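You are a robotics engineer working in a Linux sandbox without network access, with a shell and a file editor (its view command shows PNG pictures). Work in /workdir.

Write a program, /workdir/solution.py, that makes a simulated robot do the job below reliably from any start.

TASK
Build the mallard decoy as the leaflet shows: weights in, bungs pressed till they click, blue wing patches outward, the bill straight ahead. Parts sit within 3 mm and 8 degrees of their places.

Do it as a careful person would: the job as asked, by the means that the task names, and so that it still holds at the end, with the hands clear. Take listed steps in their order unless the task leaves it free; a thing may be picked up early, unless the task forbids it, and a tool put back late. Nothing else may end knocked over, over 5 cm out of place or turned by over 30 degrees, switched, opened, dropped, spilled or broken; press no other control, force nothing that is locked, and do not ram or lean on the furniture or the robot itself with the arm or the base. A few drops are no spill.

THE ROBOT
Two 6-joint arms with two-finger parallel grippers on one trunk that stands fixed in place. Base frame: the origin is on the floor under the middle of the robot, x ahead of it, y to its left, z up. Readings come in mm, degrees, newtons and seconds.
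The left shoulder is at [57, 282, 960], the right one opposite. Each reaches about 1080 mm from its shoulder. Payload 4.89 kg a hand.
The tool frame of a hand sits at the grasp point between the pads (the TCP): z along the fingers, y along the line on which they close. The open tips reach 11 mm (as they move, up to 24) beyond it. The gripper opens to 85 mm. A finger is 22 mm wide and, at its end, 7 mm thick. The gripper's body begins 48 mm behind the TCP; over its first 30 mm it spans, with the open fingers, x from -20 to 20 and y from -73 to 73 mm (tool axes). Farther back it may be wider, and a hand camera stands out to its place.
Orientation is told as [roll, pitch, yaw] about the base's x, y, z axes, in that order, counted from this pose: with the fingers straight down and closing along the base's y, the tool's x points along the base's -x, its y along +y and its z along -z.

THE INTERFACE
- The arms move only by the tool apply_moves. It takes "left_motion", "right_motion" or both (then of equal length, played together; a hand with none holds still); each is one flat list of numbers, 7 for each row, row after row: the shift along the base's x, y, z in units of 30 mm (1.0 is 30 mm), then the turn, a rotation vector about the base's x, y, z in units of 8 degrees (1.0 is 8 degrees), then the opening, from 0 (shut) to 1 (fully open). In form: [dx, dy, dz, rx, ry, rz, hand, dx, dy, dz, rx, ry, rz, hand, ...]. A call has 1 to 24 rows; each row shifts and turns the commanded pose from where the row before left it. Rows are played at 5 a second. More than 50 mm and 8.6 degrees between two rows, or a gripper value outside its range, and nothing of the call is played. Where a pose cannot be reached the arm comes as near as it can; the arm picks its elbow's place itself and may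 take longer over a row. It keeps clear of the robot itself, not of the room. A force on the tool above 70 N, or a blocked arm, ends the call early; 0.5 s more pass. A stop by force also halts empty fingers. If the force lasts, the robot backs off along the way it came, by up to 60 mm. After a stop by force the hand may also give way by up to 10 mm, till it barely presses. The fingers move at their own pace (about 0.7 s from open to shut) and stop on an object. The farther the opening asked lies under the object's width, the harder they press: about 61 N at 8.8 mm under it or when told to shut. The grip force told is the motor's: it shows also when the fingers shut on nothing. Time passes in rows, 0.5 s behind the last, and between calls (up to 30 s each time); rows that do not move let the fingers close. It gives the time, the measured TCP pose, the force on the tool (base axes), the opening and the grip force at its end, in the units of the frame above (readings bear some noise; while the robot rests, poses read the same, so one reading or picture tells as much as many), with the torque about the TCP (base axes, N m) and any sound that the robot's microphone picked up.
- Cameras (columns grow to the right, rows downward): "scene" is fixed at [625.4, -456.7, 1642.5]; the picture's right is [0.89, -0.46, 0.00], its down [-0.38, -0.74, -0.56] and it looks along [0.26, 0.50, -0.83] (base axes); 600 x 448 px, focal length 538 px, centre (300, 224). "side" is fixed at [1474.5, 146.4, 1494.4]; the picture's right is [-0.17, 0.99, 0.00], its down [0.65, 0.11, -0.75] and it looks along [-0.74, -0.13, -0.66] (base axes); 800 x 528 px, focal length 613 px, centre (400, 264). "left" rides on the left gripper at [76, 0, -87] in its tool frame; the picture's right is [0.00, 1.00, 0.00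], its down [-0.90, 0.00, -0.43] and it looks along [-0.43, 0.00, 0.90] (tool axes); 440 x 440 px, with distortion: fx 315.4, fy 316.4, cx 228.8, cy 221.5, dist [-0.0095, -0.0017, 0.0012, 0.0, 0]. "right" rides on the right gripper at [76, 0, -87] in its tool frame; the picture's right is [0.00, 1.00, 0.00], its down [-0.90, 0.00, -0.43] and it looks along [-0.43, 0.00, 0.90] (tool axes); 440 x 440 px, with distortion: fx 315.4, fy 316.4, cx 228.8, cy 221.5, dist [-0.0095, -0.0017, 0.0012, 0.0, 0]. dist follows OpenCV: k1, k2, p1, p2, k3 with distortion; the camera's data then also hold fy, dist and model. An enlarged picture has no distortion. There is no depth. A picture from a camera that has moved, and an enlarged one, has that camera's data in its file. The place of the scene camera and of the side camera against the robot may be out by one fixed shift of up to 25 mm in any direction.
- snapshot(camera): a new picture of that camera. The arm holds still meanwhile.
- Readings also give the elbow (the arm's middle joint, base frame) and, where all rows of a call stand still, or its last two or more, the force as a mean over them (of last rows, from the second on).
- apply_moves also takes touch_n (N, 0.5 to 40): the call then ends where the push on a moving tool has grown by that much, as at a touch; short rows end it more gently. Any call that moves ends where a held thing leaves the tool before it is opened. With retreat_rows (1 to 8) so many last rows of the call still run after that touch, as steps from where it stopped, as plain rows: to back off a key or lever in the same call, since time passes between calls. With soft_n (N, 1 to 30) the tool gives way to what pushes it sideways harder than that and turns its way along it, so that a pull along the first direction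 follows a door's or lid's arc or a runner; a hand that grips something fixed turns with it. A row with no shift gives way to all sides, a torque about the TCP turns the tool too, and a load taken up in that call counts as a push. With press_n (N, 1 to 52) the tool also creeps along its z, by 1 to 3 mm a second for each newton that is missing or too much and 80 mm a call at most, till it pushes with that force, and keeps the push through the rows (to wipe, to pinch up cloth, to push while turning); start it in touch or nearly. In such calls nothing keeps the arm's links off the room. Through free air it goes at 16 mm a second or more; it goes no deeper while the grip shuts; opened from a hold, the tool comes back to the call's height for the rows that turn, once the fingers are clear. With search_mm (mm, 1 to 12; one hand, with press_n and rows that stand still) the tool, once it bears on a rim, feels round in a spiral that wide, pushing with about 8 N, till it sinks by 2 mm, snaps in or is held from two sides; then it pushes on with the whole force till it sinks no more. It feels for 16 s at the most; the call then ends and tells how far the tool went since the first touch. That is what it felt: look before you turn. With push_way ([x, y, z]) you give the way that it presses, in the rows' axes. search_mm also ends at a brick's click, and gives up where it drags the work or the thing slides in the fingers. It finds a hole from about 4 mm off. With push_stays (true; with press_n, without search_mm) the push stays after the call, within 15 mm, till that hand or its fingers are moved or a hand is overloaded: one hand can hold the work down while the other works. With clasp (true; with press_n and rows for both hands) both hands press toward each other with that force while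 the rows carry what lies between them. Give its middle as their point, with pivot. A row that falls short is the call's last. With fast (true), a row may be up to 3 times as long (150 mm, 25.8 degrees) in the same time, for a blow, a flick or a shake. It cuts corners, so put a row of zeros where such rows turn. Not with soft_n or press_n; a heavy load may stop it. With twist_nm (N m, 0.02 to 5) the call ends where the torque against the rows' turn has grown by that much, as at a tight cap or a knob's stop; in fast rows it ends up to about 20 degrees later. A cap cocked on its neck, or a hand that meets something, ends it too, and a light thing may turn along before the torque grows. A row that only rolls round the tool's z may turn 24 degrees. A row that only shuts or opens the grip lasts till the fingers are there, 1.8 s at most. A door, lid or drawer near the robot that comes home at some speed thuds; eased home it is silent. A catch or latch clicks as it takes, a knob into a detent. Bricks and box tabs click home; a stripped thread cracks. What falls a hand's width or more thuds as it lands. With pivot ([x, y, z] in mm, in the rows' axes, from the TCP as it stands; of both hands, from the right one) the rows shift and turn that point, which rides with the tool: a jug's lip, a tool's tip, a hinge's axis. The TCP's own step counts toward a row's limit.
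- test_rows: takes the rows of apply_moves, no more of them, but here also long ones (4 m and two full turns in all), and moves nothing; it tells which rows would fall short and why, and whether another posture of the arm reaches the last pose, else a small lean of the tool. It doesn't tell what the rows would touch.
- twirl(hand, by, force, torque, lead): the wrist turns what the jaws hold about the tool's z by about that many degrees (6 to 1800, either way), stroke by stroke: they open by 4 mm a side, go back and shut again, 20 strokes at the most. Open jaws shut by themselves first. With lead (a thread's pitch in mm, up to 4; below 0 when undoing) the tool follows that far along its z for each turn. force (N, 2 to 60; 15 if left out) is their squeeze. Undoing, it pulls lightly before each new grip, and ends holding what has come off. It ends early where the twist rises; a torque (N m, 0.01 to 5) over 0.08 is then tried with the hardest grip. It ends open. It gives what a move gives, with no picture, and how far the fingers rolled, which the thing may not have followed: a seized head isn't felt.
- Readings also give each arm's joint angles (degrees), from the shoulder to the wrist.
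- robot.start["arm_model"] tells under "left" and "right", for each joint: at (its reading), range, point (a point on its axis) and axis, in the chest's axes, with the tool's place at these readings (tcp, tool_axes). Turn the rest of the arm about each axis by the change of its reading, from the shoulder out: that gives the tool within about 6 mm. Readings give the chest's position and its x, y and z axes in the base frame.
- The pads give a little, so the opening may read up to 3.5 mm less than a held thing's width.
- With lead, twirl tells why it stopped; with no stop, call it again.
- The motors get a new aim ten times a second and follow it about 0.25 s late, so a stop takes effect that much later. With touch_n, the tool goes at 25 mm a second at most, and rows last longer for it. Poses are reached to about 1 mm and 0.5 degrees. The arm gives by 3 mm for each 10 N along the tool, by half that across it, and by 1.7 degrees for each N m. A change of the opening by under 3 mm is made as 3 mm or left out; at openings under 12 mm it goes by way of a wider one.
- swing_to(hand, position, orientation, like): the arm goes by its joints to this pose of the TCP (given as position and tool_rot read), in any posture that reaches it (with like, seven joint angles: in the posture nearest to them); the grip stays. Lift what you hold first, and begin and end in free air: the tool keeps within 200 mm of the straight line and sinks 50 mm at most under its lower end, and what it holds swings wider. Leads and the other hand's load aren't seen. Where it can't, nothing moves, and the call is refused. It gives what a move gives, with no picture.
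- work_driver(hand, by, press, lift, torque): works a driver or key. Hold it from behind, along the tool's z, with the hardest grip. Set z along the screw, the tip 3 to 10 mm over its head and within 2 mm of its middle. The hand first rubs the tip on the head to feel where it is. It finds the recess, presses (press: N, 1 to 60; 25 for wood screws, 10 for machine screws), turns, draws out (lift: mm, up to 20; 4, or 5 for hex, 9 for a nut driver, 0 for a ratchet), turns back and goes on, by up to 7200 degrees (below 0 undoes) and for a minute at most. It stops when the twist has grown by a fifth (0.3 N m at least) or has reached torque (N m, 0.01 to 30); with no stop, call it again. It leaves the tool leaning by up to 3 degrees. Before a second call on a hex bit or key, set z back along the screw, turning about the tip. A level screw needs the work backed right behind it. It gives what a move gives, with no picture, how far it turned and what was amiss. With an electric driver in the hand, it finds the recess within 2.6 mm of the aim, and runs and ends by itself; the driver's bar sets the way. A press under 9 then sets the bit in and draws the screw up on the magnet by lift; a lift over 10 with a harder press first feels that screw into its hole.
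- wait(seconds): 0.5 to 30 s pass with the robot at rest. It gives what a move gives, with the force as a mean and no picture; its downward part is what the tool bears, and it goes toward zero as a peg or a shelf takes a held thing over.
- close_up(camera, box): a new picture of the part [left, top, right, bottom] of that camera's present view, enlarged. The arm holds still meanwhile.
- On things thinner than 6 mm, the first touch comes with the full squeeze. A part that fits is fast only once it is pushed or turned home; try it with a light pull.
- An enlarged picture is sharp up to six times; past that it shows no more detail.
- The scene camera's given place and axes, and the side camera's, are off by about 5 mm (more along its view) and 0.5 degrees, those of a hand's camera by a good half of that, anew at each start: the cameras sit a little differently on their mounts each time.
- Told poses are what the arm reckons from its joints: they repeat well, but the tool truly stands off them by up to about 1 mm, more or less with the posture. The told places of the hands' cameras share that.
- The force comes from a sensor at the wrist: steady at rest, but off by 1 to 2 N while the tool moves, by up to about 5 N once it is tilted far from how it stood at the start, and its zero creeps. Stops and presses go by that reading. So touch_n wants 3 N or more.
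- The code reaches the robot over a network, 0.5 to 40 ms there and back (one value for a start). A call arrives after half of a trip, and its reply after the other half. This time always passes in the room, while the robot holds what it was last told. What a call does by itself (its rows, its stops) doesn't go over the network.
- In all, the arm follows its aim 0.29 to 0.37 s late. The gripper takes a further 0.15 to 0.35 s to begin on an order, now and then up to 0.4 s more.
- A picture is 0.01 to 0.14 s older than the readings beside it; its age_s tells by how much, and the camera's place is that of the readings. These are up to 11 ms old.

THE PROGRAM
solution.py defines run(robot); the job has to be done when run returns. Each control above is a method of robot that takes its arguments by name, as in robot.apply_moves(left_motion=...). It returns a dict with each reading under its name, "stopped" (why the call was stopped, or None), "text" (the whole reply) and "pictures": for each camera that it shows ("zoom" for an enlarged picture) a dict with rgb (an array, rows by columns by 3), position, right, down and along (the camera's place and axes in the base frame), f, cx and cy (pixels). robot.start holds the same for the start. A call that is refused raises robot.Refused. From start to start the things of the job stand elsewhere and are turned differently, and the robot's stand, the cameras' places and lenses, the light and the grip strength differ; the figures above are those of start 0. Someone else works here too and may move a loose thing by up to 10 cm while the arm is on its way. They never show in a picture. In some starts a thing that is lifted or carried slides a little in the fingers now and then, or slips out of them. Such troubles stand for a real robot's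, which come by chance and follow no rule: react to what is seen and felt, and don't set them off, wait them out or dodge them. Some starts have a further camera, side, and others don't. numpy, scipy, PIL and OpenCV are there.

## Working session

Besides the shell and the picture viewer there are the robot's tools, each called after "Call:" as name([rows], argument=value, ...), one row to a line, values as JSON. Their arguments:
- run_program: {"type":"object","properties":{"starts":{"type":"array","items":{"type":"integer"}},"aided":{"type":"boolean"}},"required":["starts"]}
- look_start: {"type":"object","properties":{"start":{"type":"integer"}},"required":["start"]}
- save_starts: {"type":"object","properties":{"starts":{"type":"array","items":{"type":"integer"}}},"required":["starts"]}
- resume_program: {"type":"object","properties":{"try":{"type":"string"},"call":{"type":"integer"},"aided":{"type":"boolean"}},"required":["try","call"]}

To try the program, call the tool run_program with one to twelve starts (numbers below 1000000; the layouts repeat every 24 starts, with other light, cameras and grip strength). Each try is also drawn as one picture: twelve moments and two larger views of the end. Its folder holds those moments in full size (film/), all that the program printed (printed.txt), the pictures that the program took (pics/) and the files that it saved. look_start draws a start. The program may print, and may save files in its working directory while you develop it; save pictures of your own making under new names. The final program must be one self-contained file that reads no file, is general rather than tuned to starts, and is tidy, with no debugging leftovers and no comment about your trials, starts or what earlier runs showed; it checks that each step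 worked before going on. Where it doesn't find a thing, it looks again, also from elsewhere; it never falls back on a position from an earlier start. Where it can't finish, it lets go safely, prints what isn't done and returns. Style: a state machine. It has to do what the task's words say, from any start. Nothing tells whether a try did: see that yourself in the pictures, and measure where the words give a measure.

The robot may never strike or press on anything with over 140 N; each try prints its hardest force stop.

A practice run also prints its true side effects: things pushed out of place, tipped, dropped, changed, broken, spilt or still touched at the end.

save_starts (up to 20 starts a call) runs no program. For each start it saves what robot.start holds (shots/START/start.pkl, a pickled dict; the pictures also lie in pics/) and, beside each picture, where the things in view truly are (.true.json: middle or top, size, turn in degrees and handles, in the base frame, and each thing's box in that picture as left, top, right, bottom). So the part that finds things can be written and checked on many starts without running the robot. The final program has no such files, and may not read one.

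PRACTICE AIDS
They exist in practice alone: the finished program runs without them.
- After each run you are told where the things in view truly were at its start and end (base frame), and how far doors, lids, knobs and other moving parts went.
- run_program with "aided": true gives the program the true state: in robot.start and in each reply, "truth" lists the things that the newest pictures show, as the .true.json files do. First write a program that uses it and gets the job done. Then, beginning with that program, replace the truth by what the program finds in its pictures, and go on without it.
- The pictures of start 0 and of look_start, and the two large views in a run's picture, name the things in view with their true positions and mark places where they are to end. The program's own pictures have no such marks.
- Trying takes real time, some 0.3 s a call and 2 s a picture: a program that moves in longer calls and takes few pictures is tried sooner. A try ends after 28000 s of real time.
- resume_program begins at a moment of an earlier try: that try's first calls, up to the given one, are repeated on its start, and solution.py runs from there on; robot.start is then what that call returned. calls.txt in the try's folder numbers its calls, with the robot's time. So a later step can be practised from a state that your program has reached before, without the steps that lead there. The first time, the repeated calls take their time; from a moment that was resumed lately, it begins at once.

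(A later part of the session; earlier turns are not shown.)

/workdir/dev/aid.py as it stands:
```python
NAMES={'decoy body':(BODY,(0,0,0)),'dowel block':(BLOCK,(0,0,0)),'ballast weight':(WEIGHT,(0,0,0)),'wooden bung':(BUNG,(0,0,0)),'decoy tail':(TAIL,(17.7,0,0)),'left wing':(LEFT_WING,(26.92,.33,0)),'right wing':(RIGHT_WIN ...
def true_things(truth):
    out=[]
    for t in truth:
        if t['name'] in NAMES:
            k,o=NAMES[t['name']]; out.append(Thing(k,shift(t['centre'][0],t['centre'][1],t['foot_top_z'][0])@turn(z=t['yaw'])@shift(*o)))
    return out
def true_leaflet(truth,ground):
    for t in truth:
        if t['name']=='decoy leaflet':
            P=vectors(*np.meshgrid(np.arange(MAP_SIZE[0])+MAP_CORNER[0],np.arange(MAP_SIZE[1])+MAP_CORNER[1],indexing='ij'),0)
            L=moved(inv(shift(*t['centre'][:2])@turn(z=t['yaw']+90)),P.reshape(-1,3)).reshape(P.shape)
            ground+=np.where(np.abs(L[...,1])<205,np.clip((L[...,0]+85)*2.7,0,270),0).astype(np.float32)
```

```bash
cd /workdir; ls -la src dev runs; wc -l src/*; cat dev/build.sh; cat src/01_geometry.py src/02_shapes.py src/02b_job.py
```

```text
dev:
total 7092
drwxr-xr-x 2 agent agent    4096 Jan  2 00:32 .
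drwxr-xr-x 8 agent agent    4096 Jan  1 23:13 ..
-rw-r--r-- 1 agent agent     990 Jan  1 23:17 aid.py
-rw-r--r-- 1 agent agent    7022 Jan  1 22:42 base.py
-rw-r--r-- 1 agent agent 2624170 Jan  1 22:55 body.res
-rw-r--r-- 1 agent agent 2628714 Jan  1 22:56 body2.res
-rwxr-xr-x 1 agent agent     243 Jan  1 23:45 build.sh
-rw-r--r-- 1 agent agent    1547 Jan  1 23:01 common3.py
-rw-r--r-- 1 agent agent    1079 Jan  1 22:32 e1.py
-rw-r--r-- 1 agent agent    1924 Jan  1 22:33 e2.py
-rw-r--r-- 1 agent agent    1388 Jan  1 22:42 e3.py
-rw-r--r-- 1 agent agent    1352 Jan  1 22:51 e4.py
-rw-r--r-- 1 agent agent    2483 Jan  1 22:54 fbody.py
-rw-r--r-- 1 agent agent     682 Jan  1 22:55 fbody2.py
-rw-r--r-- 1 agent agent    2163 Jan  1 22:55 ffing.py
-rw-r--r-- 1 agent agent    2045 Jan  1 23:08 fhead.py
-rw-r--r-- 1 agent agent  371004 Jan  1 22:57 fing.res
-rw-r--r-- 1 agent agent    9619 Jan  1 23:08 fitlib.py
-rw-r--r-- 1 agent agent    1854 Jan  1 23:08 fround.py
-rw-r--r-- 1 agent agent    2030 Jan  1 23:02 ftail.py
-rw-r--r-- 1 agent agent     962 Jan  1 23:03 ftail2.py
-rw-r--r-- 1 agent agent    2617 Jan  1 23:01 fwing.py
-rw-r--r-- 1 agent agent  354074 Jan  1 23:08 head.res
-rw-r--r-- 1 agent agent    4113 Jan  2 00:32 hooks.py
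-rw-r--r-- 1 agent agent     740 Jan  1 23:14 lib.py
-rw-r--r-- 1 agent agent     501 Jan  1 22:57 m9.res
-rw-r--r-- 1 agent agent     832 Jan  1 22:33 mont.py
-rwxr-xr-x 1 agent agent     296 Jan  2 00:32 resume.sh
-rw-r--r-- 1 agent agent     890 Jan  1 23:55 show.py
-rw-r--r-- 1 agent agent  292210 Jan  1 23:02 tail.res
-rw-r--r-- 1 agent agent  233570 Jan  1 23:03 tail2.res
-rw-r--r-- 1 agent agent     330 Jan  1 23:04 truth.py
-rw-r--r-- 1 agent agent    1508 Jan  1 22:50 vz.py
-rw-r--r-- 1 agent agent  612106 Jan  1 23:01 wing.res
-rw-r--r-- 1 agent agent     840 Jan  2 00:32 x1.py

runs:
total 80
drwxr-xr-x 20 agent agent 4096 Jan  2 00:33 .
drwxr-xr-x  8 agent agent 4096 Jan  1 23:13 ..
drwxr-xr-x  4 agent agent 4096 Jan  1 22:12 002_start0
drwxr-xr-x  3 agent agent 4096 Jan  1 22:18 003_start15
drwxr-xr-x  4 agent agent 4096 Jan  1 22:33 004_start0
drwxr-xr-x  4 agent agent 4096 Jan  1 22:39 005_start9
drwxr-xr-x  4 agent agent 4096 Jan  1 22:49 006_start9
drwxr-xr-x  4 agent agent 4096 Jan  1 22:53 007_start0
drwxr-xr-x  4 agent agent 4096 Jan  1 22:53 007_start12
drwxr-xr-x  4 agent agent 4096 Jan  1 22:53 007_start2
drwxr-xr-x  4 agent agent 4096 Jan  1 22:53 007_start3
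drwxr-xr-x  4 agent agent 4096 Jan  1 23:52 008_start5
drwxr-xr-x  4 agent agent 4096 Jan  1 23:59 009_start5
drwxr-xr-x  4 agent agent 4096 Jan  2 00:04 010_start5
drwxr-xr-x  4 agent agent 4096 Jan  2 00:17 011_start5
drwxr-xr-x  4 agent agent 4096 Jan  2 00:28 012_start14
drwxr-xr-x  4 agent agent 4096 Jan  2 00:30 012_start4
drwxr-xr-x  4 agent agent 4096 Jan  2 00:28 012_start5
drwxr-xr-x  4 agent agent 4096 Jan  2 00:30 012_start9
drwxr-xr-x  4 agent agent 4096 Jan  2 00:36 013_start4

src:
total 76
drwxr-xr-x 2 agent agent  4096 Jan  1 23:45 .
drwxr-xr-x 8 agent agent  4096 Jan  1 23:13 ..
-rw-r--r-- 1 agent agent  2315 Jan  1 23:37 01_geometry.py
-rw-r--r-- 1 agent agent 13652 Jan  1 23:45 02_shapes.py
-rw-r--r-- 1 agent agent  2424 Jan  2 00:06 02b_job.py
-rw-r--r-- 1 agent agent  7050 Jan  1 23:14 03_vision.py
-rw-r--r-- 1 agent agent  9361 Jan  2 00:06 05_arm.py
-rw-r--r-- 1 agent agent 11361 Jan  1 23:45 06_planner.py
-rw-r--r-- 1 agent agent 11536 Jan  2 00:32 07_machine.py
   75 src/01_geometry.py
  294 src/02_shapes.py
   62 src/02b_job.py
  140 src/03_vision.py
  169 src/05_arm.py
  242 src/06_planner.py
  255 src/07_machine.py
 1237 total
#!/bin/bash
cd /workdir
if [ "$1" = final ]; then cat src/0*.py | grep -v '# dev$' > solution.py; else cat src/0*.py dev/aid.py dev/hooks.py $2 > solution.py; fi
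python3 -c "compile(open('solution.py').read(),'s','exec')" && wc -l solution.py
"""Builds the mallard decoy.

A state machine takes the parts in the leaflet's order.  Things are found by their colours and
measured by fitting their outlines to the pictures of the hand cameras.  Every grasp is chosen so
that the arm reaches both the part and its seat without touching anything else.

Lengths are in mm, angles in degrees, forces in N; poses are 4 x 4 matrices.
"""
from collections import Counter
from dataclasses import dataclass
from enum import Enum, auto
from functools import lru_cache
from itertools import product

import cv2
import numpy as np
from numpy.linalg import inv, norm
from numpy.polynomial.polynomial import polyval
from scipy.interpolate import CubicSpline
from scipy.spatial import ConvexHull
from scipy.spatial.transform import Rotation


# ---------------------------------------------------------------------------------- poses

def pose(rotation, position=(0, 0, 0)):
    result = np.eye(4)
    result[:3, :3], result[:3, 3] = rotation, position
    return result


def shift(x=0.0, y=0.0, z=0.0):
    return pose(np.eye(3), (x, y, z))


def turn(x=0.0, y=0.0, z=0.0):
    """Turns about x, then about y, then about z."""
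    return pose(Rotation.from_euler("xyz", (x, y, z), degrees=True).as_matrix())


def twist(values):
    """The pose for a shift and a rotation vector."""
    return pose(Rotation.from_rotvec(values[3:], degrees=True).as_matrix(), values[:3])


def untwist(frame):
    return np.r_[frame[:3, 3], Rotation.from_matrix(frame[:3, :3]).as_rotvec(degrees=True)]


def moved(frame, points):
    """Points in a frame, or in each of a stack of frames, as seen from outside."""
    offset = frame[:3, 3] if frame.ndim == 2 else frame[..., None, :3, 3]
    return np.asarray(points, float) @ np.swapaxes(frame[..., :3, :3], -1, -2) + offset


def mean_pose(frames):
    frames = np.array(frames)
    return pose(Rotation.from_matrix(frames[:, :3, :3]).mean().as_matrix(), frames[:, :3, 3].mean(0))


def apart(a, b):
    """The distance and the angle between two poses."""
    step = untwist(inv(a) @ b)
    return norm(step[:3]), norm(step[3:])


def unit(vectors):
    return vectors / (norm(vectors, axis=-1, keepdims=True) + 1e-12)


def vectors(x, y, z):
    return np.stack(np.broadcast_arrays(x, y, z), -1).astype(float)


FINGERS_DOWN = turn(y=180)


# ---------------------------------------------------------------------------------- shapes
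# A solid is a nearly convex stack of rings: an array of (rings, points in a ring, 3).

def smooth(rows, times=3):
    steps = np.arange((len(rows) - 1) * times + 1) / times
    return CubicSpline(np.arange(len(rows)), rows)(steps)


def around(count):
    angles = np.arange(count) * 2 * np.pi / count
    return np.cos(angles), np.sin(angles)


def loft(rows, count=64, power=1.0):
    """Level ellipses, each given as (z, front x, back x, half width)."""
    z, front, back, half = np.transpose(rows)[..., None]
    cos, sin = (np.sign(v) * np.abs(v) ** power for v in around(count))
    return vectors((front + back) / 2 + (front - back) / 2 * cos, half * sin, z)


def lathe(profile, x=0.0, y=0.0, count=40):
    """Level circles, each given as (radius, z)."""
    return loft([(z, r, -r, r) for r, z in profile], count) + (x, y, 0)


def rod(radius, length, chamfer):
    return lathe([(radius - chamfer, 0), (radius, chamfer), (radius, length - chamfer),
                  (radius - chamfer, length)])


def prism(rows):
    """Level rectangles, each given as (z, least x, most x, least y, most y)."""
    return np.array([[(x0, y0, z), (x1, y0, z), (x1, y1, z), (x0, y1, z)]
                     for z, x0, x1, y0, y1 in rows], float)


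def closed(ring):
    return np.r_[ring, ring[:1]]


def circle(radius, z, x=0.0, y=0.0):
    return closed(lathe([(radius, z)], x, y)[0])


def facets(solid):
    """The four corners of each facet, the two lids included."""
    lids = solid[[0, -1]].mean(1, keepdims=True) + 0 * solid[:1]
    rings = np.r_[lids[:1], solid, lids[1:]]
    beside = np.roll(rings, -1, 1)
    return np.stack([rings[:-1], beside[:-1], beside[1:], rings[1:]])


def outward(corners):
    normals = unit(np.cross(corners[2] - corners[0], corners[3] - corners[1]))
    middles = corners.mean(0)
    return normals * np.sign(np.sum(normals * (middles - middles.mean((0, 1)))))


def bounding_planes(solid):
    planes = ConvexHull(solid.reshape(-1, 3), qhull_options="QJ").equations
    return planes[np.unique(np.round(planes[:, :3] * 12), axis=0, return_index=True)[1]]


def screened(planes, eye, points, slack):
    """Which points a convex solid, shrunk by the slack, hides from the eye."""
    rates = (points - eye) @ planes[:, :3].T
    cuts = -(planes[:, :3] @ eye + planes[:, 3] + slack) / np.where(rates == 0, 1e-12, rates)
    enters = np.where(rates < 0, cuts, 0).max(1)
    return enters < np.minimum(np.where(rates >= 0, cuts, 1).min(1), 1)


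def skin(solid, spacing):
    """Evenly spread points on a solid, with their normals."""
    corners = facets(solid)
    points, normals = [], []
    for (a, b, c, d), normal in zip(corners.swapaxes(0, 1), outward(corners)):
        across, along = (int(max(norm(p, axis=1).max(), norm(q, axis=1).max()) / spacing * 1.5) + 2
                         for p, q in ((b - a, c - d), (d - a, c - b)))
        u = np.linspace(0, 1, across)[:, None, None, None]
        v = np.linspace(0, 1, along)[:, None, None]
        spread = (a + (b - a) * u) * (1 - v) + (d + (c - d) * u) * v
        points.append(spread.reshape(-1, 3))
        normals.append((normal + 0 * spread).reshape(-1, 3))
    points, normals = np.concatenate(points), np.concatenate(normals)
    keep = np.unique(np.round(points / spacing), axis=0, return_index=True)[1]
    return points[keep], normals[keep]


class Shape:
    """Solids with the creases and paint borders that show on them."""

    def __init__(self, solids, lines=(), paint=None, slack=0.15, spacing=2.0):
        self.solids, self.lines, self.slack = solids, list(lines), slack
        self.hulls = [bounding_planes(solid) for solid in solids]
        self.facets = [(corners.mean(0), outward(corners)) for corners in map(facets, solids)]
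        skins = [skin(solid, spacing) for solid in solids]
        self.points, self.normals = (np.concatenate(each) for each in zip(*skins))
        self.colours = paint(*self.points.T) if paint else None
        self.middle = (self.points.min(0) + self.points.max(0)) / 2
        self.radius = norm(self.points - self.middle, axis=1).max()

    def hides(self, eye, points, slack):
        return np.any([screened(hull, eye, points, slack) for hull in self.hulls], 0)

    def edges(self, eye, spacing):
        """Points on the outlines and lines that the eye sees, with their directions."""
        starts, ends, owners = [], [], []
        for index, (solid, (middles, normals)) in enumerate(zip(self.solids, self.facets)):
            facing = np.sum(normals * (eye - middles), -1) > 0
            rim = facing[1:] != facing[:-1]
            rib = (facing != np.roll(facing, 1, 1))[1:-1]
            starts += [solid[rim], solid[:-1][rib]]
            ends += [np.roll(solid, -1, 1)[rim], solid[1:][rib]]
            owners += [index] * (rim.sum() + rib.sum())
        for line in self.lines:
            starts.append(line[:-1])
            ends.append(line[1:])
            owners += [-1] * (len(line) - 1)
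        starts = np.concatenate(starts)
        steps = np.concatenate(ends) - starts
        lengths = norm(np.cross(steps, unit(starts - eye)), axis=1) + 1e-9
        total = np.cumsum(lengths)
        marks = np.arange(spacing / 2, total[-1], spacing)
        which = np.searchsorted(total, marks)
        points = starts[which] + steps[which] * (1 - (total[which] - marks) / lengths[which])[:, None]
        seen = np.ones(len(points), bool)
        for index, hull in enumerate(self.hulls):
            seen &= (np.array(owners)[which] == index) | ~screened(hull, eye, points, self.slack)
        return points[seen], steps[which][seen]


# Each part has its origin on its underside, in the socket or the axis that locates it, and its x
# toward the decoy's front.  The body has its origin on the table under its middle.

DECK = 60.9
BORES = ((15, 31), (15, -31))
WING_PEGS = ((-35, 27), (-35, -27))
NECK_X, TAIL_X = 87, -95
WHITE, BLACK, GREY, RED, GREEN, YELLOW, BLUE, BROWN, DARK_BROWN, PALE_WOOD, OAK = range(11)


def plain(colour):
    return lambda x, y, z: np.full(len(x), colour)


def body_shape():
    rows = [(0.9, 117.5, 59.75), (8.9, 130.3, 64.85), (18.9, 137.95, 68.65), (30.9, 140.2, 69.8),
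            (42.9, 137.4, 68.85), (53.9, 128.75, 64.75), (DECK, 118.55, 58.75)]
    hull = loft([(z, 0.2 + a, 0.2 - a, b) for z, a, b in smooth(rows)], 72, 0.85)
    hull[..., 1] *= 1 + 0.0439 * hull[..., 0] / 140
    pegs = [lathe([(4, DECK), (4, DECK + 7.05), (3.25, DECK + 7.8)], *at, 20) for at in WING_PEGS]
    pegs.append(prism([(DECK + z, TAIL_X - h, TAIL_X + h, -h, h)
                       for z, h in ((0, 5.55), (9.2, 5.55), (10.2, 4.55))]))
    lines = [circle(9.3, DECK, *at) for at in BORES] + [circle(6.2, DECK, NECK_X)]
    lines += [vectors([-40, 50], y, DECK) for y in (48.77, -48.77)]
    for x, bow, half in ((-86.06, -2.65, 33), (-75.95, -2.81, 38), (56.46, 2.83, 46)):
        y = np.linspace(-half, half, 13)
        lines.append(vectors(x + bow * (y / 49) ** 2, y, DECK))

    def paint(x, y, z):
        return np.select([z > DECK + 1, x > 58, x < -87, x < -77, np.abs(y) > 49],
                         [PALE_WOOD, RED, BLACK, WHITE, WHITE], DARK_BROWN)

    return Shape([hull] + pegs, lines, paint, slack=0.3, spacing=3)


def wing_shape(side):
    """The left wing for side 1, the right one for side -1."""
    cos, sin = around(64)
    x = 65 * cos
    y = polyval(cos, (-0.63, 4.07, -4.32, 1.0)) + sin * polyval(cos, (18.96, 8.16, 1.5, 0.85, -2.29))
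    dome = [(8.85, 1, 1, 0), (14.2, 0.971, 0.965, 0.57), (19.6, 0.842, 0.839, 4.15),
            (23.53, 0.646, 0.63, 9.24), (25.86, 0.419, 0.408, 14.2), (26.75, 0.229, 0.1, 13.2)]
    z, length, width, ahead = np.r_[[(0, 0.989, 0.983, 0)], smooth(dome, 2)].T[..., None]
    solid = vectors(x * length + ahead - 26.92, y * width - 0.33, z)

    def patch_border(at):
        return 10.8 + 0.094 * at

    def bar(at):
        """A line across the patch, from the wing's foot to the patch's upper border."""
        cut = np.array([(at, np.interp(at, ring[32::-1, 0], ring[32::-1, 1]), ring[0, 2])
                        for ring in solid])
        top = np.interp(-patch_border(at), -cut[1:, 1], cut[1:, 2])
        return np.r_[cut[cut[:, 2] < top], [(at, patch_border(at), top)]]

    lines = [bar(at) for at in (-53.11, -49.84, -17.35, -13.86)]
    lines.append(np.array([bar(at)[-1] for at in np.linspace(-53.11, -13.86, 7)]))

    def paint(x, y, z):
        outside = (y * side < patch_border(x)) | (x < -53.1) | (x > -13.9)
        return np.select([outside, (x < -49.8) | (x > -17.4)], [BROWN, WHITE], BLUE)

    return Shape([solid * (1, side, 1)], [line * (1, side, 1) for line in lines], paint, slack=0.6)


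def tail_shape():
    rows = [(0, 17.45, -17.55, 24), (6, 17.35, -20.2, 24.95), (12, 17.55, -28.35, 24.45),
            (18, 15.2, -39, 21.95), (23, 6.6, -45.35, 17.7), (27, -3.55, -51.65, 12.45),
            (29.5, -21.85, -52.8, 8.15), (31, -45.1, -53, 3.25)]
    angles = np.linspace(-np.pi / 2, np.pi / 2, 25)
    cos, sin = np.cos(angles), np.sin(angles)
    border = vectors(-34.94 + 2 * cos ** 2, 14.26 * sin, 22.18 + 9 * cos)
    return Shape([loft(smooth(rows))], [border], lambda x, y, z: np.where(x < -34, WHITE, BLACK), 0.9)


def head_shape():
    skull = [(10, 13.5, -15.1, 15.05), (17, 23.3, -17.6, 17.85), (25, 34.2, -21.4, 21.4),
             (33, 40.2, -22.9, 22.2), (42, 40.4, -22.9, 21.3), (51, 35.2, -20.95, 17.95),
             (58, 25.85, -15.85, 12.95), (62, 16.4, -8.35, 7), (63.7, 7.6, 0.1, 0.3)]
    bill = [(36, 34.15, 11.25, 10.45), (47, 30.85, 11.1, 8.05), (58, 26.6, 11.5, 5),
            (68, 24.35, 11.75, 3.85), (75, 23.2, 11.2, 3.3), (80, 22.5, 7.95, 3.1),
            (82.25, 22.15, 4.4, 2.1), (82.95, 22.1, 1.65, 0.65)]
    x, z, wide, high = smooth(bill).T[..., None]
    cos, sin = around(32)
    eye = [(3.46 * np.cos(a), 45.93 + 3.46 * np.sin(a)) for a in np.radians([-80, -40, 0, 40, 80])]
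    solids = [loft(smooth(skull)), lathe([(19.5, 0), (18.1, 9.7), (17, 22)]),
              vectors(x, wide * cos, z + high * sin), lathe(eye, 20, 17.7, 12), lathe(eye, 20, -17.7, 12)]
    return Shape(solids, (), lambda x, y, z: np.where(x > 41, YELLOW, GREEN), 0.3)


def weight_shape():
    return Shape([rod(8.8, 30, 1.15)], [circle(7.6, 30), circle(7.6, 0)], plain(GREY), spacing=1.5)


def bung_shape():
    solids = [lathe([(12, 9), (12, 17.5), (10.5, 19)]), lathe([(8, 0), (9.1, 1.15), (9.1, 10)])]
    return Shape(solids, [circle(10.5, 19), circle(12, 17.5)], plain(PALE_WOOD), spacing=1.5)


def dowel_shape():
    lines = [circle(4.6, 50), circle(6, 48.6), circle(4.6, 0), circle(6, 1.4)]
    return Shape([rod(6, 50, 1.4)], lines, plain(PALE_WOOD), spacing=1.5)


def ring_shape():
    lines = [circle(radius, z) for radius in (19.5, 7.4) for z in (0, 9)] + [circle(20.5, 8)]
    return Shape([rod(20.5, 9, 1)], lines, lambda x, y, z: np.where(np.hypot(x, y) > 7, WHITE, DARK_BROWN))


def block_shape():
    solid = prism([(z, -30, 30, -30, 30) for z in (0, 20)])
    return Shape([solid], [closed(solid[1])], plain(OAK))


def finger_tip(opening):
    """How far the finger tips reach beyond the TCP."""
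    shut = 1 - opening / 85
    return np.sqrt(57.15 ** 2 - (opening / 2 - 5.34) ** 2) - 31.99 - 0.51 * shut + 0.12 * shut ** 2


def pad_outline(opening):
    """The x and z of a finger pad's rim, from one upper corner round the tip to the other."""
    arc = np.radians(np.linspace(0, 90, 7))
    half = np.r_[[(10.98, -37.46)], np.c_[6.08 + 4.9 * np.cos(arc), 4.9 * np.sin(arc) - 4.9]]
    return np.r_[half, half[::-1] * (-1, 1)] + (0, finger_tip(opening))


def pads_shape(opening):
    """The edges of the finger pads that face the hand's camera, in the tool frame."""
    x, z = pad_outline(opening).T
    inner = opening / 2 + 0.14 - 0.17 * (1 - opening / 85)
    first = 3 if opening > 20 else 9
    lines = [vectors(x[first:], inner, z[first:]), vectors(x[3], [inner, inner + 6.62], z[3]),
             vectors(x[0], [inner + 1.56, inner + 6.62], z[0]), vectors(-x[0], [inner, inner + 3], z[0])]
    lines += [vectors(x[0], inner + depth, [z[0], z.max() - 4]) for depth in (1.56, 6.62)]
    palm = prism([(depth, -5, 5, -5, 5) for depth in (-200, -190)])
    return Shape([palm], [line * (1, side, 1) for line in lines for side in (1, -1)], spacing=10)


@lru_cache(maxsize=None)
def hand_shape(opening, sweep=0):
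    """The gripper in its tool frame, with the room that the fingers need to open by the sweep."""
    inner, outer, tip = opening / 2, (opening + sweep) / 2, finger_tip(opening)
    x, z = pad_outline(opening).T
    finger = [np.array([vectors(x, y, z) for y in (inner, outer + 6.7)]),
              prism([(depth, -7.5, 7.5, inner + 6, outer + 13.5) for depth in (tip - 41, tip - 6)]),
              prism([(tip - 38, -14, 14, inner, outer + 14), (tip - 45, -14, 14, inner - 1, outer + 28),
                     (tip - 49, -14, 14, inner - 2, outer + 32), (-72, -20, 20, 8, 73),
                     (-110, -20, 20, 8, 73)])]
    palm = [prism([(-48, -20, 20, -35, 35), (-78, -20, 20, -40, 40)]),
            lathe([(42, -78), (45, -200)], count=12),
            prism([(depth, -68, -38, -25, 25) for depth in (-88, -152)])]
    return Shape([solid * (1, side, 1) for solid in finger for side in (1, -1)] + palm, spacing=5)


CAMERA_HOUSING = Shape([np.array([vectors([58, 94, 110, 74], y, [-94, -77, -111, -129])
                                  for y in (-20, 20)])], spacing=5)


def hand_points(opening, sweep=0):
    return np.r_[hand_shape(round(opening), sweep).points, CAMERA_HOUSING.points]


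# ---------------------------------------------------------------------------------- the job

@dataclass(eq=False)
class Kind:
    """A kind of thing and, for a part, how it is held."""
    name: str
    shape: Shape
    is_round: bool = False
    width: float = 0.0          # between the pads
    pinch: tuple = (0, 0, 0)    # the point between the pads
    floor: float = 0.0          # the fingers stay above this height
    skew: float = 0.0           # the pads close along y turned by this angle
    shallower: tuple = (0,)     # where room is short, the fingers may stay higher by so much


BODY = Kind("body", body_shape())
BLOCK = Kind("dowel block", block_shape())
WEIGHT = Kind("weight", weight_shape(), True, 17.6, (0, 0, 25), 17)
BUNG = Kind("bung", bung_shape(), True, 24, (0, 0, 14.5), 10.5)
TAIL = Kind("tail", tail_shape(), False, 50, (-2.5, 0, 7.5), 2)
LEFT_WING = Kind("left wing", wing_shape(1), False, 41.2, (-4, 0, 8.8), 2, 1.3)
RIGHT_WING = Kind("right wing", wing_shape(-1), False, 41.2, (-4, 0, 8.8), 2, -1.3)
DOWEL = Kind("dowel", dowel_shape(), True, 12, (0, 0, 42), 32)
RING = Kind("ring", ring_shape(), True, 41, (0, 0, 5.5), 1.8)
HEAD = Kind("head", head_shape(), False, 44.4, (8.5, 0, 35), 22, 0, (0, 4, 8))


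@dataclass(eq=False)
class Step:
    """A part and its seat on the body; the heights are those of the part's underside."""
    kind: Kind
    place: tuple
    meets: float        # here it meets the rim or the peg
    let_go: float       # here the fingers let go of it
    home: float         # here it ends

    def seat(self, height=None):
        return shift(*self.place, self.home if height is None else height)


STEPS = ([Step(WEIGHT, bore, DECK, DECK - 12, DECK - 41) for bore in BORES]
         + [Step(BUNG, bore, DECK, DECK - 9, DECK - 9) for bore in BORES]
         + [Step(TAIL, (TAIL_X, 0), DECK + 10, DECK, DECK),
            Step(LEFT_WING, BORES[0], DECK + 10, DECK, DECK),
            Step(RIGHT_WING, BORES[1], DECK + 10, DECK, DECK),
            Step(DOWEL, (NECK_X, 0), DECK, DECK - 26, DECK - 22),
            Step(RING, (NECK_X, 0), DECK + 28, DECK, DECK),
            Step(HEAD, (NECK_X, 0), DECK + 28, DECK + 9, DECK + 9)])


@dataclass(eq=False)
class Thing:
    kind: Kind
    pose: np.ndarray

    def points(self):
        return moved(self.pose, self.kind.shape.points)

    def middle(self):
        return moved(self.pose, self.kind.shape.middle)
```

```bash
cd /workdir; cat src/03_vision.py
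```

```text
# ---------------------------------------------------------------------------------- measuring

NOMINAL_MOUNT = pose([[0, -0.9027, -0.4303], [1, 0, 0], [0, -0.4303, 0.9027]], (76.5, 0, -87))
DRAWS = np.random.default_rng(0).normal(size=(4000, 6)) * np.linspace(0, 1.3, 4000)[:, None] ** 0.3


class View:
    """An undistorted picture from a hand's camera, and what of the robot is in its way."""

    def __init__(self, picture, camera, in_the_way=()):
        self.image = cv2.GaussianBlur(picture["rgb"].astype(np.float32), (0, 0), 0.5)
        self.focal = picture["f"]
        self.centre = np.array([picture["cx"], picture["cy"]]) - 0.5
        self.camera, self.eye, self.in_the_way = camera, camera[:3, 3], list(in_the_way)

    def pixels(self, points):
        local = (points - self.eye) @ self.camera[:3, :3]
        return local[..., :2] / np.maximum(local[..., 2:], 1) * self.focal + self.centre

    def frames(self, points, border=3):
        pixels = self.pixels(points)
        return np.all((pixels > border) & (pixels < np.array(self.image.shape[1::-1]) - 1 - border), -1)

    def shows(self, points, others=()):
        """Which points lie in the picture and are hidden neither by the robot nor by the others."""
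        shown = self.frames(points)
        for shape, where in self.in_the_way + list(others):
            back = inv(where)
            eye, local = moved(back, self.eye), moved(back, points)
            near = shown & (norm(np.cross(shape.middle - eye, unit(local - eye)), axis=1) < shape.radius + 2)
            if near.any():
                shown[near] = ~shape.hides(eye, local[near], slack=-0.8)
        return shown

    def read(self, image, points):
        """An image's values at the points, which come as rows by columns."""
        pixels = self.pixels(points).astype(np.float32)
        return cv2.remap(image, pixels[..., 0], pixels[..., 1], cv2.INTER_LINEAR,
                         borderMode=cv2.BORDER_REPLICATE)


class Scan:
    """The edges that a view shows across the outline expected of a shape."""

    def __init__(self, view, shape, where, pivot, reach, others):
        self.pixel = norm(moved(where, shape.middle) - view.eye) / view.focal
        spacing = max(min(shape.radius / 40, 2.5), 2 * self.pixel)
        points, directions = shape.edges(moved(inv(where), view.eye), spacing)
        points, directions = moved(where, points), directions @ where[:3, :3].T
        shown = view.shows(points, others)
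        self.points, rays = points[shown], unit(points[shown] - view.eye)
        across = unit(np.cross(rays, directions[shown]))
        lever = np.radians(np.cross(self.points - pivot[:3, 3], across))
        self.rates = np.c_[across @ pivot[:3, :3], lever @ pivot[:3, :3]]
        self.step = self.pixel / 2
        self.half = int(reach / self.step) + 6
        if not shown.any():
            return
        offsets = np.arange(-self.half - 2, self.half + 3)[:, None] * self.step
        lines = self.points[:, None] + across[:, None] * offsets
        along = np.cross(across, rays)[:, None] * self.pixel
        colours = sum(view.read(view.image, lines + k * along) for k in (-1.3, 0, 1.3)) / 3
        self.slope = norm(colours[:, 4:] - colours[:, :-4], axis=2)
        peaks = (self.slope >= np.roll(self.slope, 1, 1)) & (self.slope > np.roll(self.slope, -1, 1))
        peaks[:, [0, -1]] = False
        self.strength = np.maximum(self.slope - 0.7 * cv2.blur(self.slope, (13, 1)), 0) * peaks

    def votes(self, steps, blur):
        """How much of the outline would lie on edges after each of the small steps."""
        width = max(blur / self.step, 1)
        spread = cv2.GaussianBlur(np.minimum(self.strength / 10, 1) ** 2, (int(width * 5) | 1, 1), width)
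        spread = np.minimum(spread * width * 2.5, 1)
        spread -= 0.5 * spread.mean(1, keepdims=True)
        spread[:, [0, -1]] = 0
        columns = np.clip(np.rint(self.rates @ steps.T / self.step) + self.half, 0, 2 * self.half)
        return np.take_along_axis(spread, columns.astype(int), 1).sum(0)

    def nearest(self, blur):
        """For each point the offset to its likeliest edge, and the trust in that edge."""
        offsets = np.arange(-self.half, self.half + 1) * self.step
        liking = np.sqrt(self.strength) * np.exp(-0.5 * (offsets / max(blur, self.pixel)) ** 2)
        rows, best = np.arange(len(liking)), np.clip(liking.argmax(1), 1, 2 * self.half - 1)
        before, at, after = (self.slope[rows, best + k] for k in (-1, 0, 1))
        fraction = np.clip(0.5 * (before - after) / np.minimum(before - 2 * at + after, -1e-6), -1, 1)
        return offsets[best] + fraction * self.step, np.minimum(self.strength[rows, best] / 10, 1) ** 2


@dataclass
class Fit:
    """A measured pose, the share of the visible outline that lies on edges, and its length."""
    pose: np.ndarray
    support: float = 0.0
    count: int = 0


def fit_outline(sights, guess, doubt, pivot=None, others=()):
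    """Fits a pose to (view, shape) pairs.

    The doubt tells how far the guess may be off along and about the axes of the pivot; those of the
    base, placed in the guess's origin, if there is none.
    """
    pivot = shift(*guess[:3, 3]) if pivot is None else pivot
    doubt = np.asarray(doubt, float) + 1e-3
    span = max(doubt[:3].max(), np.radians(doubt[3:].max()) * min(sights[0][1].radius, 80) * 0.7)
    change = np.zeros(6)

    def placed():
        return pivot @ twist(change) @ inv(pivot) @ guess

    def scans(reach):
        about = pivot @ shift(*change[:3])
        made = [Scan(view, shape, placed(), about, reach, others) for view, shape in sights]
        return [scan for scan in made if len(scan.points)]

    share = 1.0
    while share * span > 0.5:
        steps, found = DRAWS * doubt * share, scans(3 * share * span)
        if not found:
            return Fit(guess)
        votes = sum(scan.votes(steps, max(share * span / 5, 0.25)) for scan in found)
        votes /= sum(len(scan.points) for scan in found)
        change += steps[np.argmax(votes - 0.006 * np.sum(((change + steps) / doubt) ** 2, 1))]
        share *= 0.45
    for blur in (0.8, 0.5, 0.35):
        found = scans(2.5 * blur)
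        if not found:
            return Fit(guess)
        rates = np.concatenate([scan.rates for scan in found])
        offsets, trust = np.concatenate([scan.nearest(blur) for scan in found], 1)
        pixel = np.concatenate([np.full(len(scan.points), scan.pixel) for scan in found])
        noise, step = np.maximum(0.35 * blur, 0.4 * pixel), np.zeros(6)
        for _ in range(6):
            weights = trust / (1 + ((offsets - rates @ step) / noise) ** 2) ** 2 / (2.5 * noise) ** 2
            step = np.linalg.solve(rates.T @ (rates * weights[:, None]) + np.diag(doubt ** -2),
                                   rates.T @ (weights * offsets) - change / doubt ** 2)
        change += step
    on_edge = (trust > 0.15) & (np.abs(offsets - rates @ step) < np.maximum(0.3, 0.8 * pixel))
    return Fit(placed(), on_edge.mean(), len(on_edge))
```

```bash
cd /workdir; cat src/05_arm.py
```

```text
# ---------------------------------------------------------------------------------- the arms

SHOULDER = np.array([60.0, 420.0, 960.0])
SIDESTEP, UPPER_ARM, FOREARM, WRIST, HAND = 134.0, 425.0, 392.0, 100.0, 242.0
STRETCH, LINK_RADIUS = 809.0, 50
JOINT_RANGE = np.array([(-165, -85, 5, -55, 15, -170), (165, 105, 155, 262, 165, 170)])
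FULLY_OPEN = 85.0
GIVE = 0.22    # the arm gives by about so many mm for each N
UP = np.array([0.0, 0.0, 1.0])


class Arm:
    """One arm: its kinematics, its last readings and its camera."""

    def __init__(self, robot, name):
        self.robot, self.name, self.side = robot, name, 1 if name == "left" else -1
        self.shoulder = SHOULDER * (1, self.side, 1)
        self.lens = robot.start["pictures"][name]
        self.told_mount = self.mount = NOMINAL_MOUNT
        self.parking = shift(450, 450 * self.side, 1080) @ FINGERS_DOWN
        self.load = None    # the part in the fingers, posed in the tool frame
        self.read(robot.start)
        self.order = min(self.opening, FULLY_OPEN)

    def read(self, reply):
        self.reply, self.stopped = reply, reply["stopped"]
        self.pose = shift(*reply[f"{self.name}_position"]) @ turn(*reply[f"{self.name}_tool_rot"]) @ FINGERS_DOWN
        self.opening = reply[f"{self.name}_grip_width"]
        self.force = np.array(reply[f"{self.name}_ft_force"])

    def wrist(self, tools):
        """For tool poses: the wrist's middle, the shoulder's swing and the wrist's two cross axes."""
        middle = tools[..., :3, 3] - HAND * tools[..., :3, 2]
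        x, y, _ = np.moveaxis(middle - self.shoulder, -1, 0)
        swing = np.arctan2(y, x) + self.side * np.arcsin(SIDESTEP / np.maximum(np.hypot(x, y), SIDESTEP))
        aside = vectors(-np.sin(swing), np.cos(swing), 0)
        return middle, swing, aside, unit(np.cross(tools[..., :3, 2], aside))

    def joints(self, tools):
        """The six joint angles for tool poses, and how far the two long links have to stretch."""
        x, y, z, _ = np.moveaxis(tools[..., :3, :], -1, 0)
        middle, swing, aside, link = self.wrist(tools)
        ahead, end = np.cross(aside, UP), middle - WRIST * link - self.shoulder
        out, high = np.sum(end * ahead, -1), end[..., 2]
        stretch = np.hypot(out, high)
        bend = (stretch ** 2 - UPPER_ARM ** 2 - FOREARM ** 2) / (2 * UPPER_ARM * FOREARM)
        elbow = np.arccos(np.clip(bend, -1, 1))
        lift = np.arctan2(out, high) - np.arctan2(FOREARM * np.sin(elbow), UPPER_ARM + FOREARM * np.cos(elbow))
        nod = lift + elbow + np.pi / 2 - np.arctan2(np.sum(link * ahead, -1), link[..., 2])
        lean = np.pi / 2 + self.side * np.arcsin(np.clip(np.sum(z * aside, -1), -1, 1))
        roll = -self.side * np.arctan2(np.sum(y * link, -1), -np.sum(x * link, -1))
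        return np.degrees(np.stack([-self.side * swing, lift, elbow, nod, lean, roll], -1)), stretch

    def links(self, tools):
        """Points along the middle of the wrist and the forearm."""
        middle, _, aside, link = self.wrist(tools)
        corner = middle - WRIST * link
        end = corner + self.side * SIDESTEP * aside
        back = unit(self.shoulder - end)
        return np.stack([middle, (middle + corner) / 2, corner, (corner + end) / 2, end]
                        + [end + back * length for length in (60, 120, 180)], -2)

    def tool_at(self, joints):
        swing, lift, elbow, nod, lean, roll = joints
        return (shift(*self.shoulder) @ turn(z=-self.side * swing) @ shift(y=-self.side * SIDESTEP)
                @ turn(y=lift) @ shift(z=UPPER_ARM) @ turn(y=elbow) @ shift(z=FOREARM)
                @ turn(y=-nod) @ shift(x=WRIST) @ turn(x=self.side * (lean - 90)) @ FINGERS_DOWN
                @ turn(z=-self.side * roll) @ shift(z=HAND))

    def strain(self, tools):
        """A cost that grows toward the limits of the arm and is infinite beyond them."""
        joints, stretch = self.joints(tools)
        inside = np.all((joints > JOINT_RANGE[0]) & (joints < JOINT_RANGE[1]), -1) & (stretch < STRETCH)
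        cost = (np.maximum(stretch - STRETCH + 30, 0) / 22) ** 2 + (np.maximum(np.abs(joints[..., 5]) - 150, 0) / 15) ** 2
        return np.where(inside, cost, np.inf)

    def on_raster(self, goal):
        """The arm goes by whole millimetres and half degrees; this is the nearest such goal."""
        way = np.rint(goal[:3, 3] - self.pose[:3, 3])
        spin = twist(np.r_[0, 0, 0, np.rint(2 * untwist(goal @ inv(self.pose))[3:]) / 2])
        return pose((spin @ self.pose)[:3, :3], self.pose[:3, 3] + way)

    def move(self, *poses, opening=None, rest=1, pace=40.0, **guard):
        """Moves on straight lines through the poses; tells whether it got to the end."""
        self.order = self.order if opening is None else float(np.clip(opening, 0, FULLY_OPEN))
        steps, last = [], self.pose
        for goal in map(self.on_raster, poses):
            step = np.r_[goal[:3, 3] - last[:3, 3], untwist(goal @ inv(last))[3:]]
            count = int(max(norm(step[:3]) / pace, norm(step[3:]) / 8)) + 1
            steps += [step / count / (30, 30, 30, 8, 8, 8)] * count
            last = goal
        rows = [[*step, self.order / FULLY_OPEN] for step in steps + [np.zeros(6)] * rest]
        for first in range(0, len(rows), 24):
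            motion = np.ravel(rows[first:first + 24]).tolist()
            self.read(self.robot.apply_moves(**{f"{self.name}_motion": motion}, **guard))
            if self.stopped:
                return False
        return True

    def lower(self, depth, force=6):
        """Goes gently down; tells whether it touched something."""
        return not self.move(shift(z=-depth) @ self.pose, pace=3, touch_n=force, rest=0)

    def press(self, force, rows=6, **guard):
        """Pushes straight down, and eases off again; tells whether a snap was heard."""
        along = self.pose[:3, 2]
        free = self.force[2]
        self.move(rest=rows, press_n=force, push_way=unit(0.5 * along[2] * -along - UP).tolist(), **guard)
        heard = "snap" in self.reply["text"] or "click" in self.reply["text"]
        note(f"press {force}: F {self.force} z {self.pose[2, 3]:.1f} {[l for l in self.reply['text'].splitlines() if not l.startswith(('left', 'right', 'chest', 'time'))]}")  # dev
        for _ in range(3):
            self.move(rest=2)
            note(f"  after: F {self.force} z {self.pose[2, 3]:.1f}")  # dev
            if self.force[2] - free < 4:
                break
            self.move(shift(z=GIVE * (self.force[2] - free)) @ self.pose, pace=5, rest=0)
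        return heard

    def picture(self, box):
        reply = self.robot.close_up(camera=self.name, box=[int(round(edge)) for edge in box])
        picture = reply["pictures"]["zoom"]
        axes = np.transpose([picture["right"], picture["down"], picture["along"]])
        return picture, pose(Rotation.from_matrix(axes).as_matrix(), picture["position"])

    def box_around(self, points):
        """The square of the camera's picture that holds the points."""
        lens, size = self.lens, len(self.lens["rgb"])
        local = moved(inv(self.pose @ self.mount), points)
        pixels = local[:, :2] / np.maximum(local[:, 2:], 1) * lens["f"] + (lens["cx"], lens["cy"])
        low, high = np.clip(pixels.min(0), 0, size), np.clip(pixels.max(0), 0, size)
        half = np.clip((high - low).max() / 2, size / 10, size / 2)
        middle = np.clip((low + high) / 2, half, size - half)
        return [*(middle - half), *(middle + half)]

    def look(self, points=None, margin=8.0):
        """A view of the points, enlarged as far as they allow, or of all that the camera sees."""
        size = len(self.lens["rgb"])
        box = [0, 0, size, size]
        if points is not None:
            box = self.box_around(np.concatenate([points + step for step in margin * np.r_[np.eye(3), -np.eye(3)]]))
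        picture, told = self.picture(box)
        self.pose = mean_pose([self.pose, told @ inv(self.told_mount)])
        return View(picture, self.pose @ self.mount, [(hand_shape(round(self.opening)), self.pose)])

    def carried(self):
        return Thing(self.load.kind, self.pose @ self.load.pose)

    def points(self):
        """The hand and its load, in the tool frame."""
        hand = hand_points(max(self.opening, self.order))
        return np.r_[hand, self.load.points()] if self.load else hand

    def calibrate(self):
        """Finds how the camera truly sits on the gripper, from the finger pads in its pictures."""
        pictures, mounts = [], []
        for opening, sides in ((10, [0]), (42, [-1, 1]), (FULLY_OPEN, [-1, 1])):
            self.move(opening=opening, rest=3)
            for side in sides:
                middle = np.array([0, side * (self.opening / 2 + 3), finger_tip(self.opening) - 14])
                picture, told = self.picture(self.box_around(moved(self.pose, middle + 28 * np.r_[np.eye(3), -np.eye(3)])))
                pictures.append((picture, pads_shape(self.opening)))
                mounts.append(inv(self.pose) @ told)
        self.told_mount = mean_pose(mounts)
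        sights = [(View(picture, self.told_mount), pads) for picture, pads in pictures]
        fit = fit_outline(sights, np.eye(4), (2.5, 2.5, 2.5, 0.15, 0.15, 0.15), self.told_mount)
        self.mount = inv(fit.pose) @ self.told_mount
        return fit.support > 0.6
```

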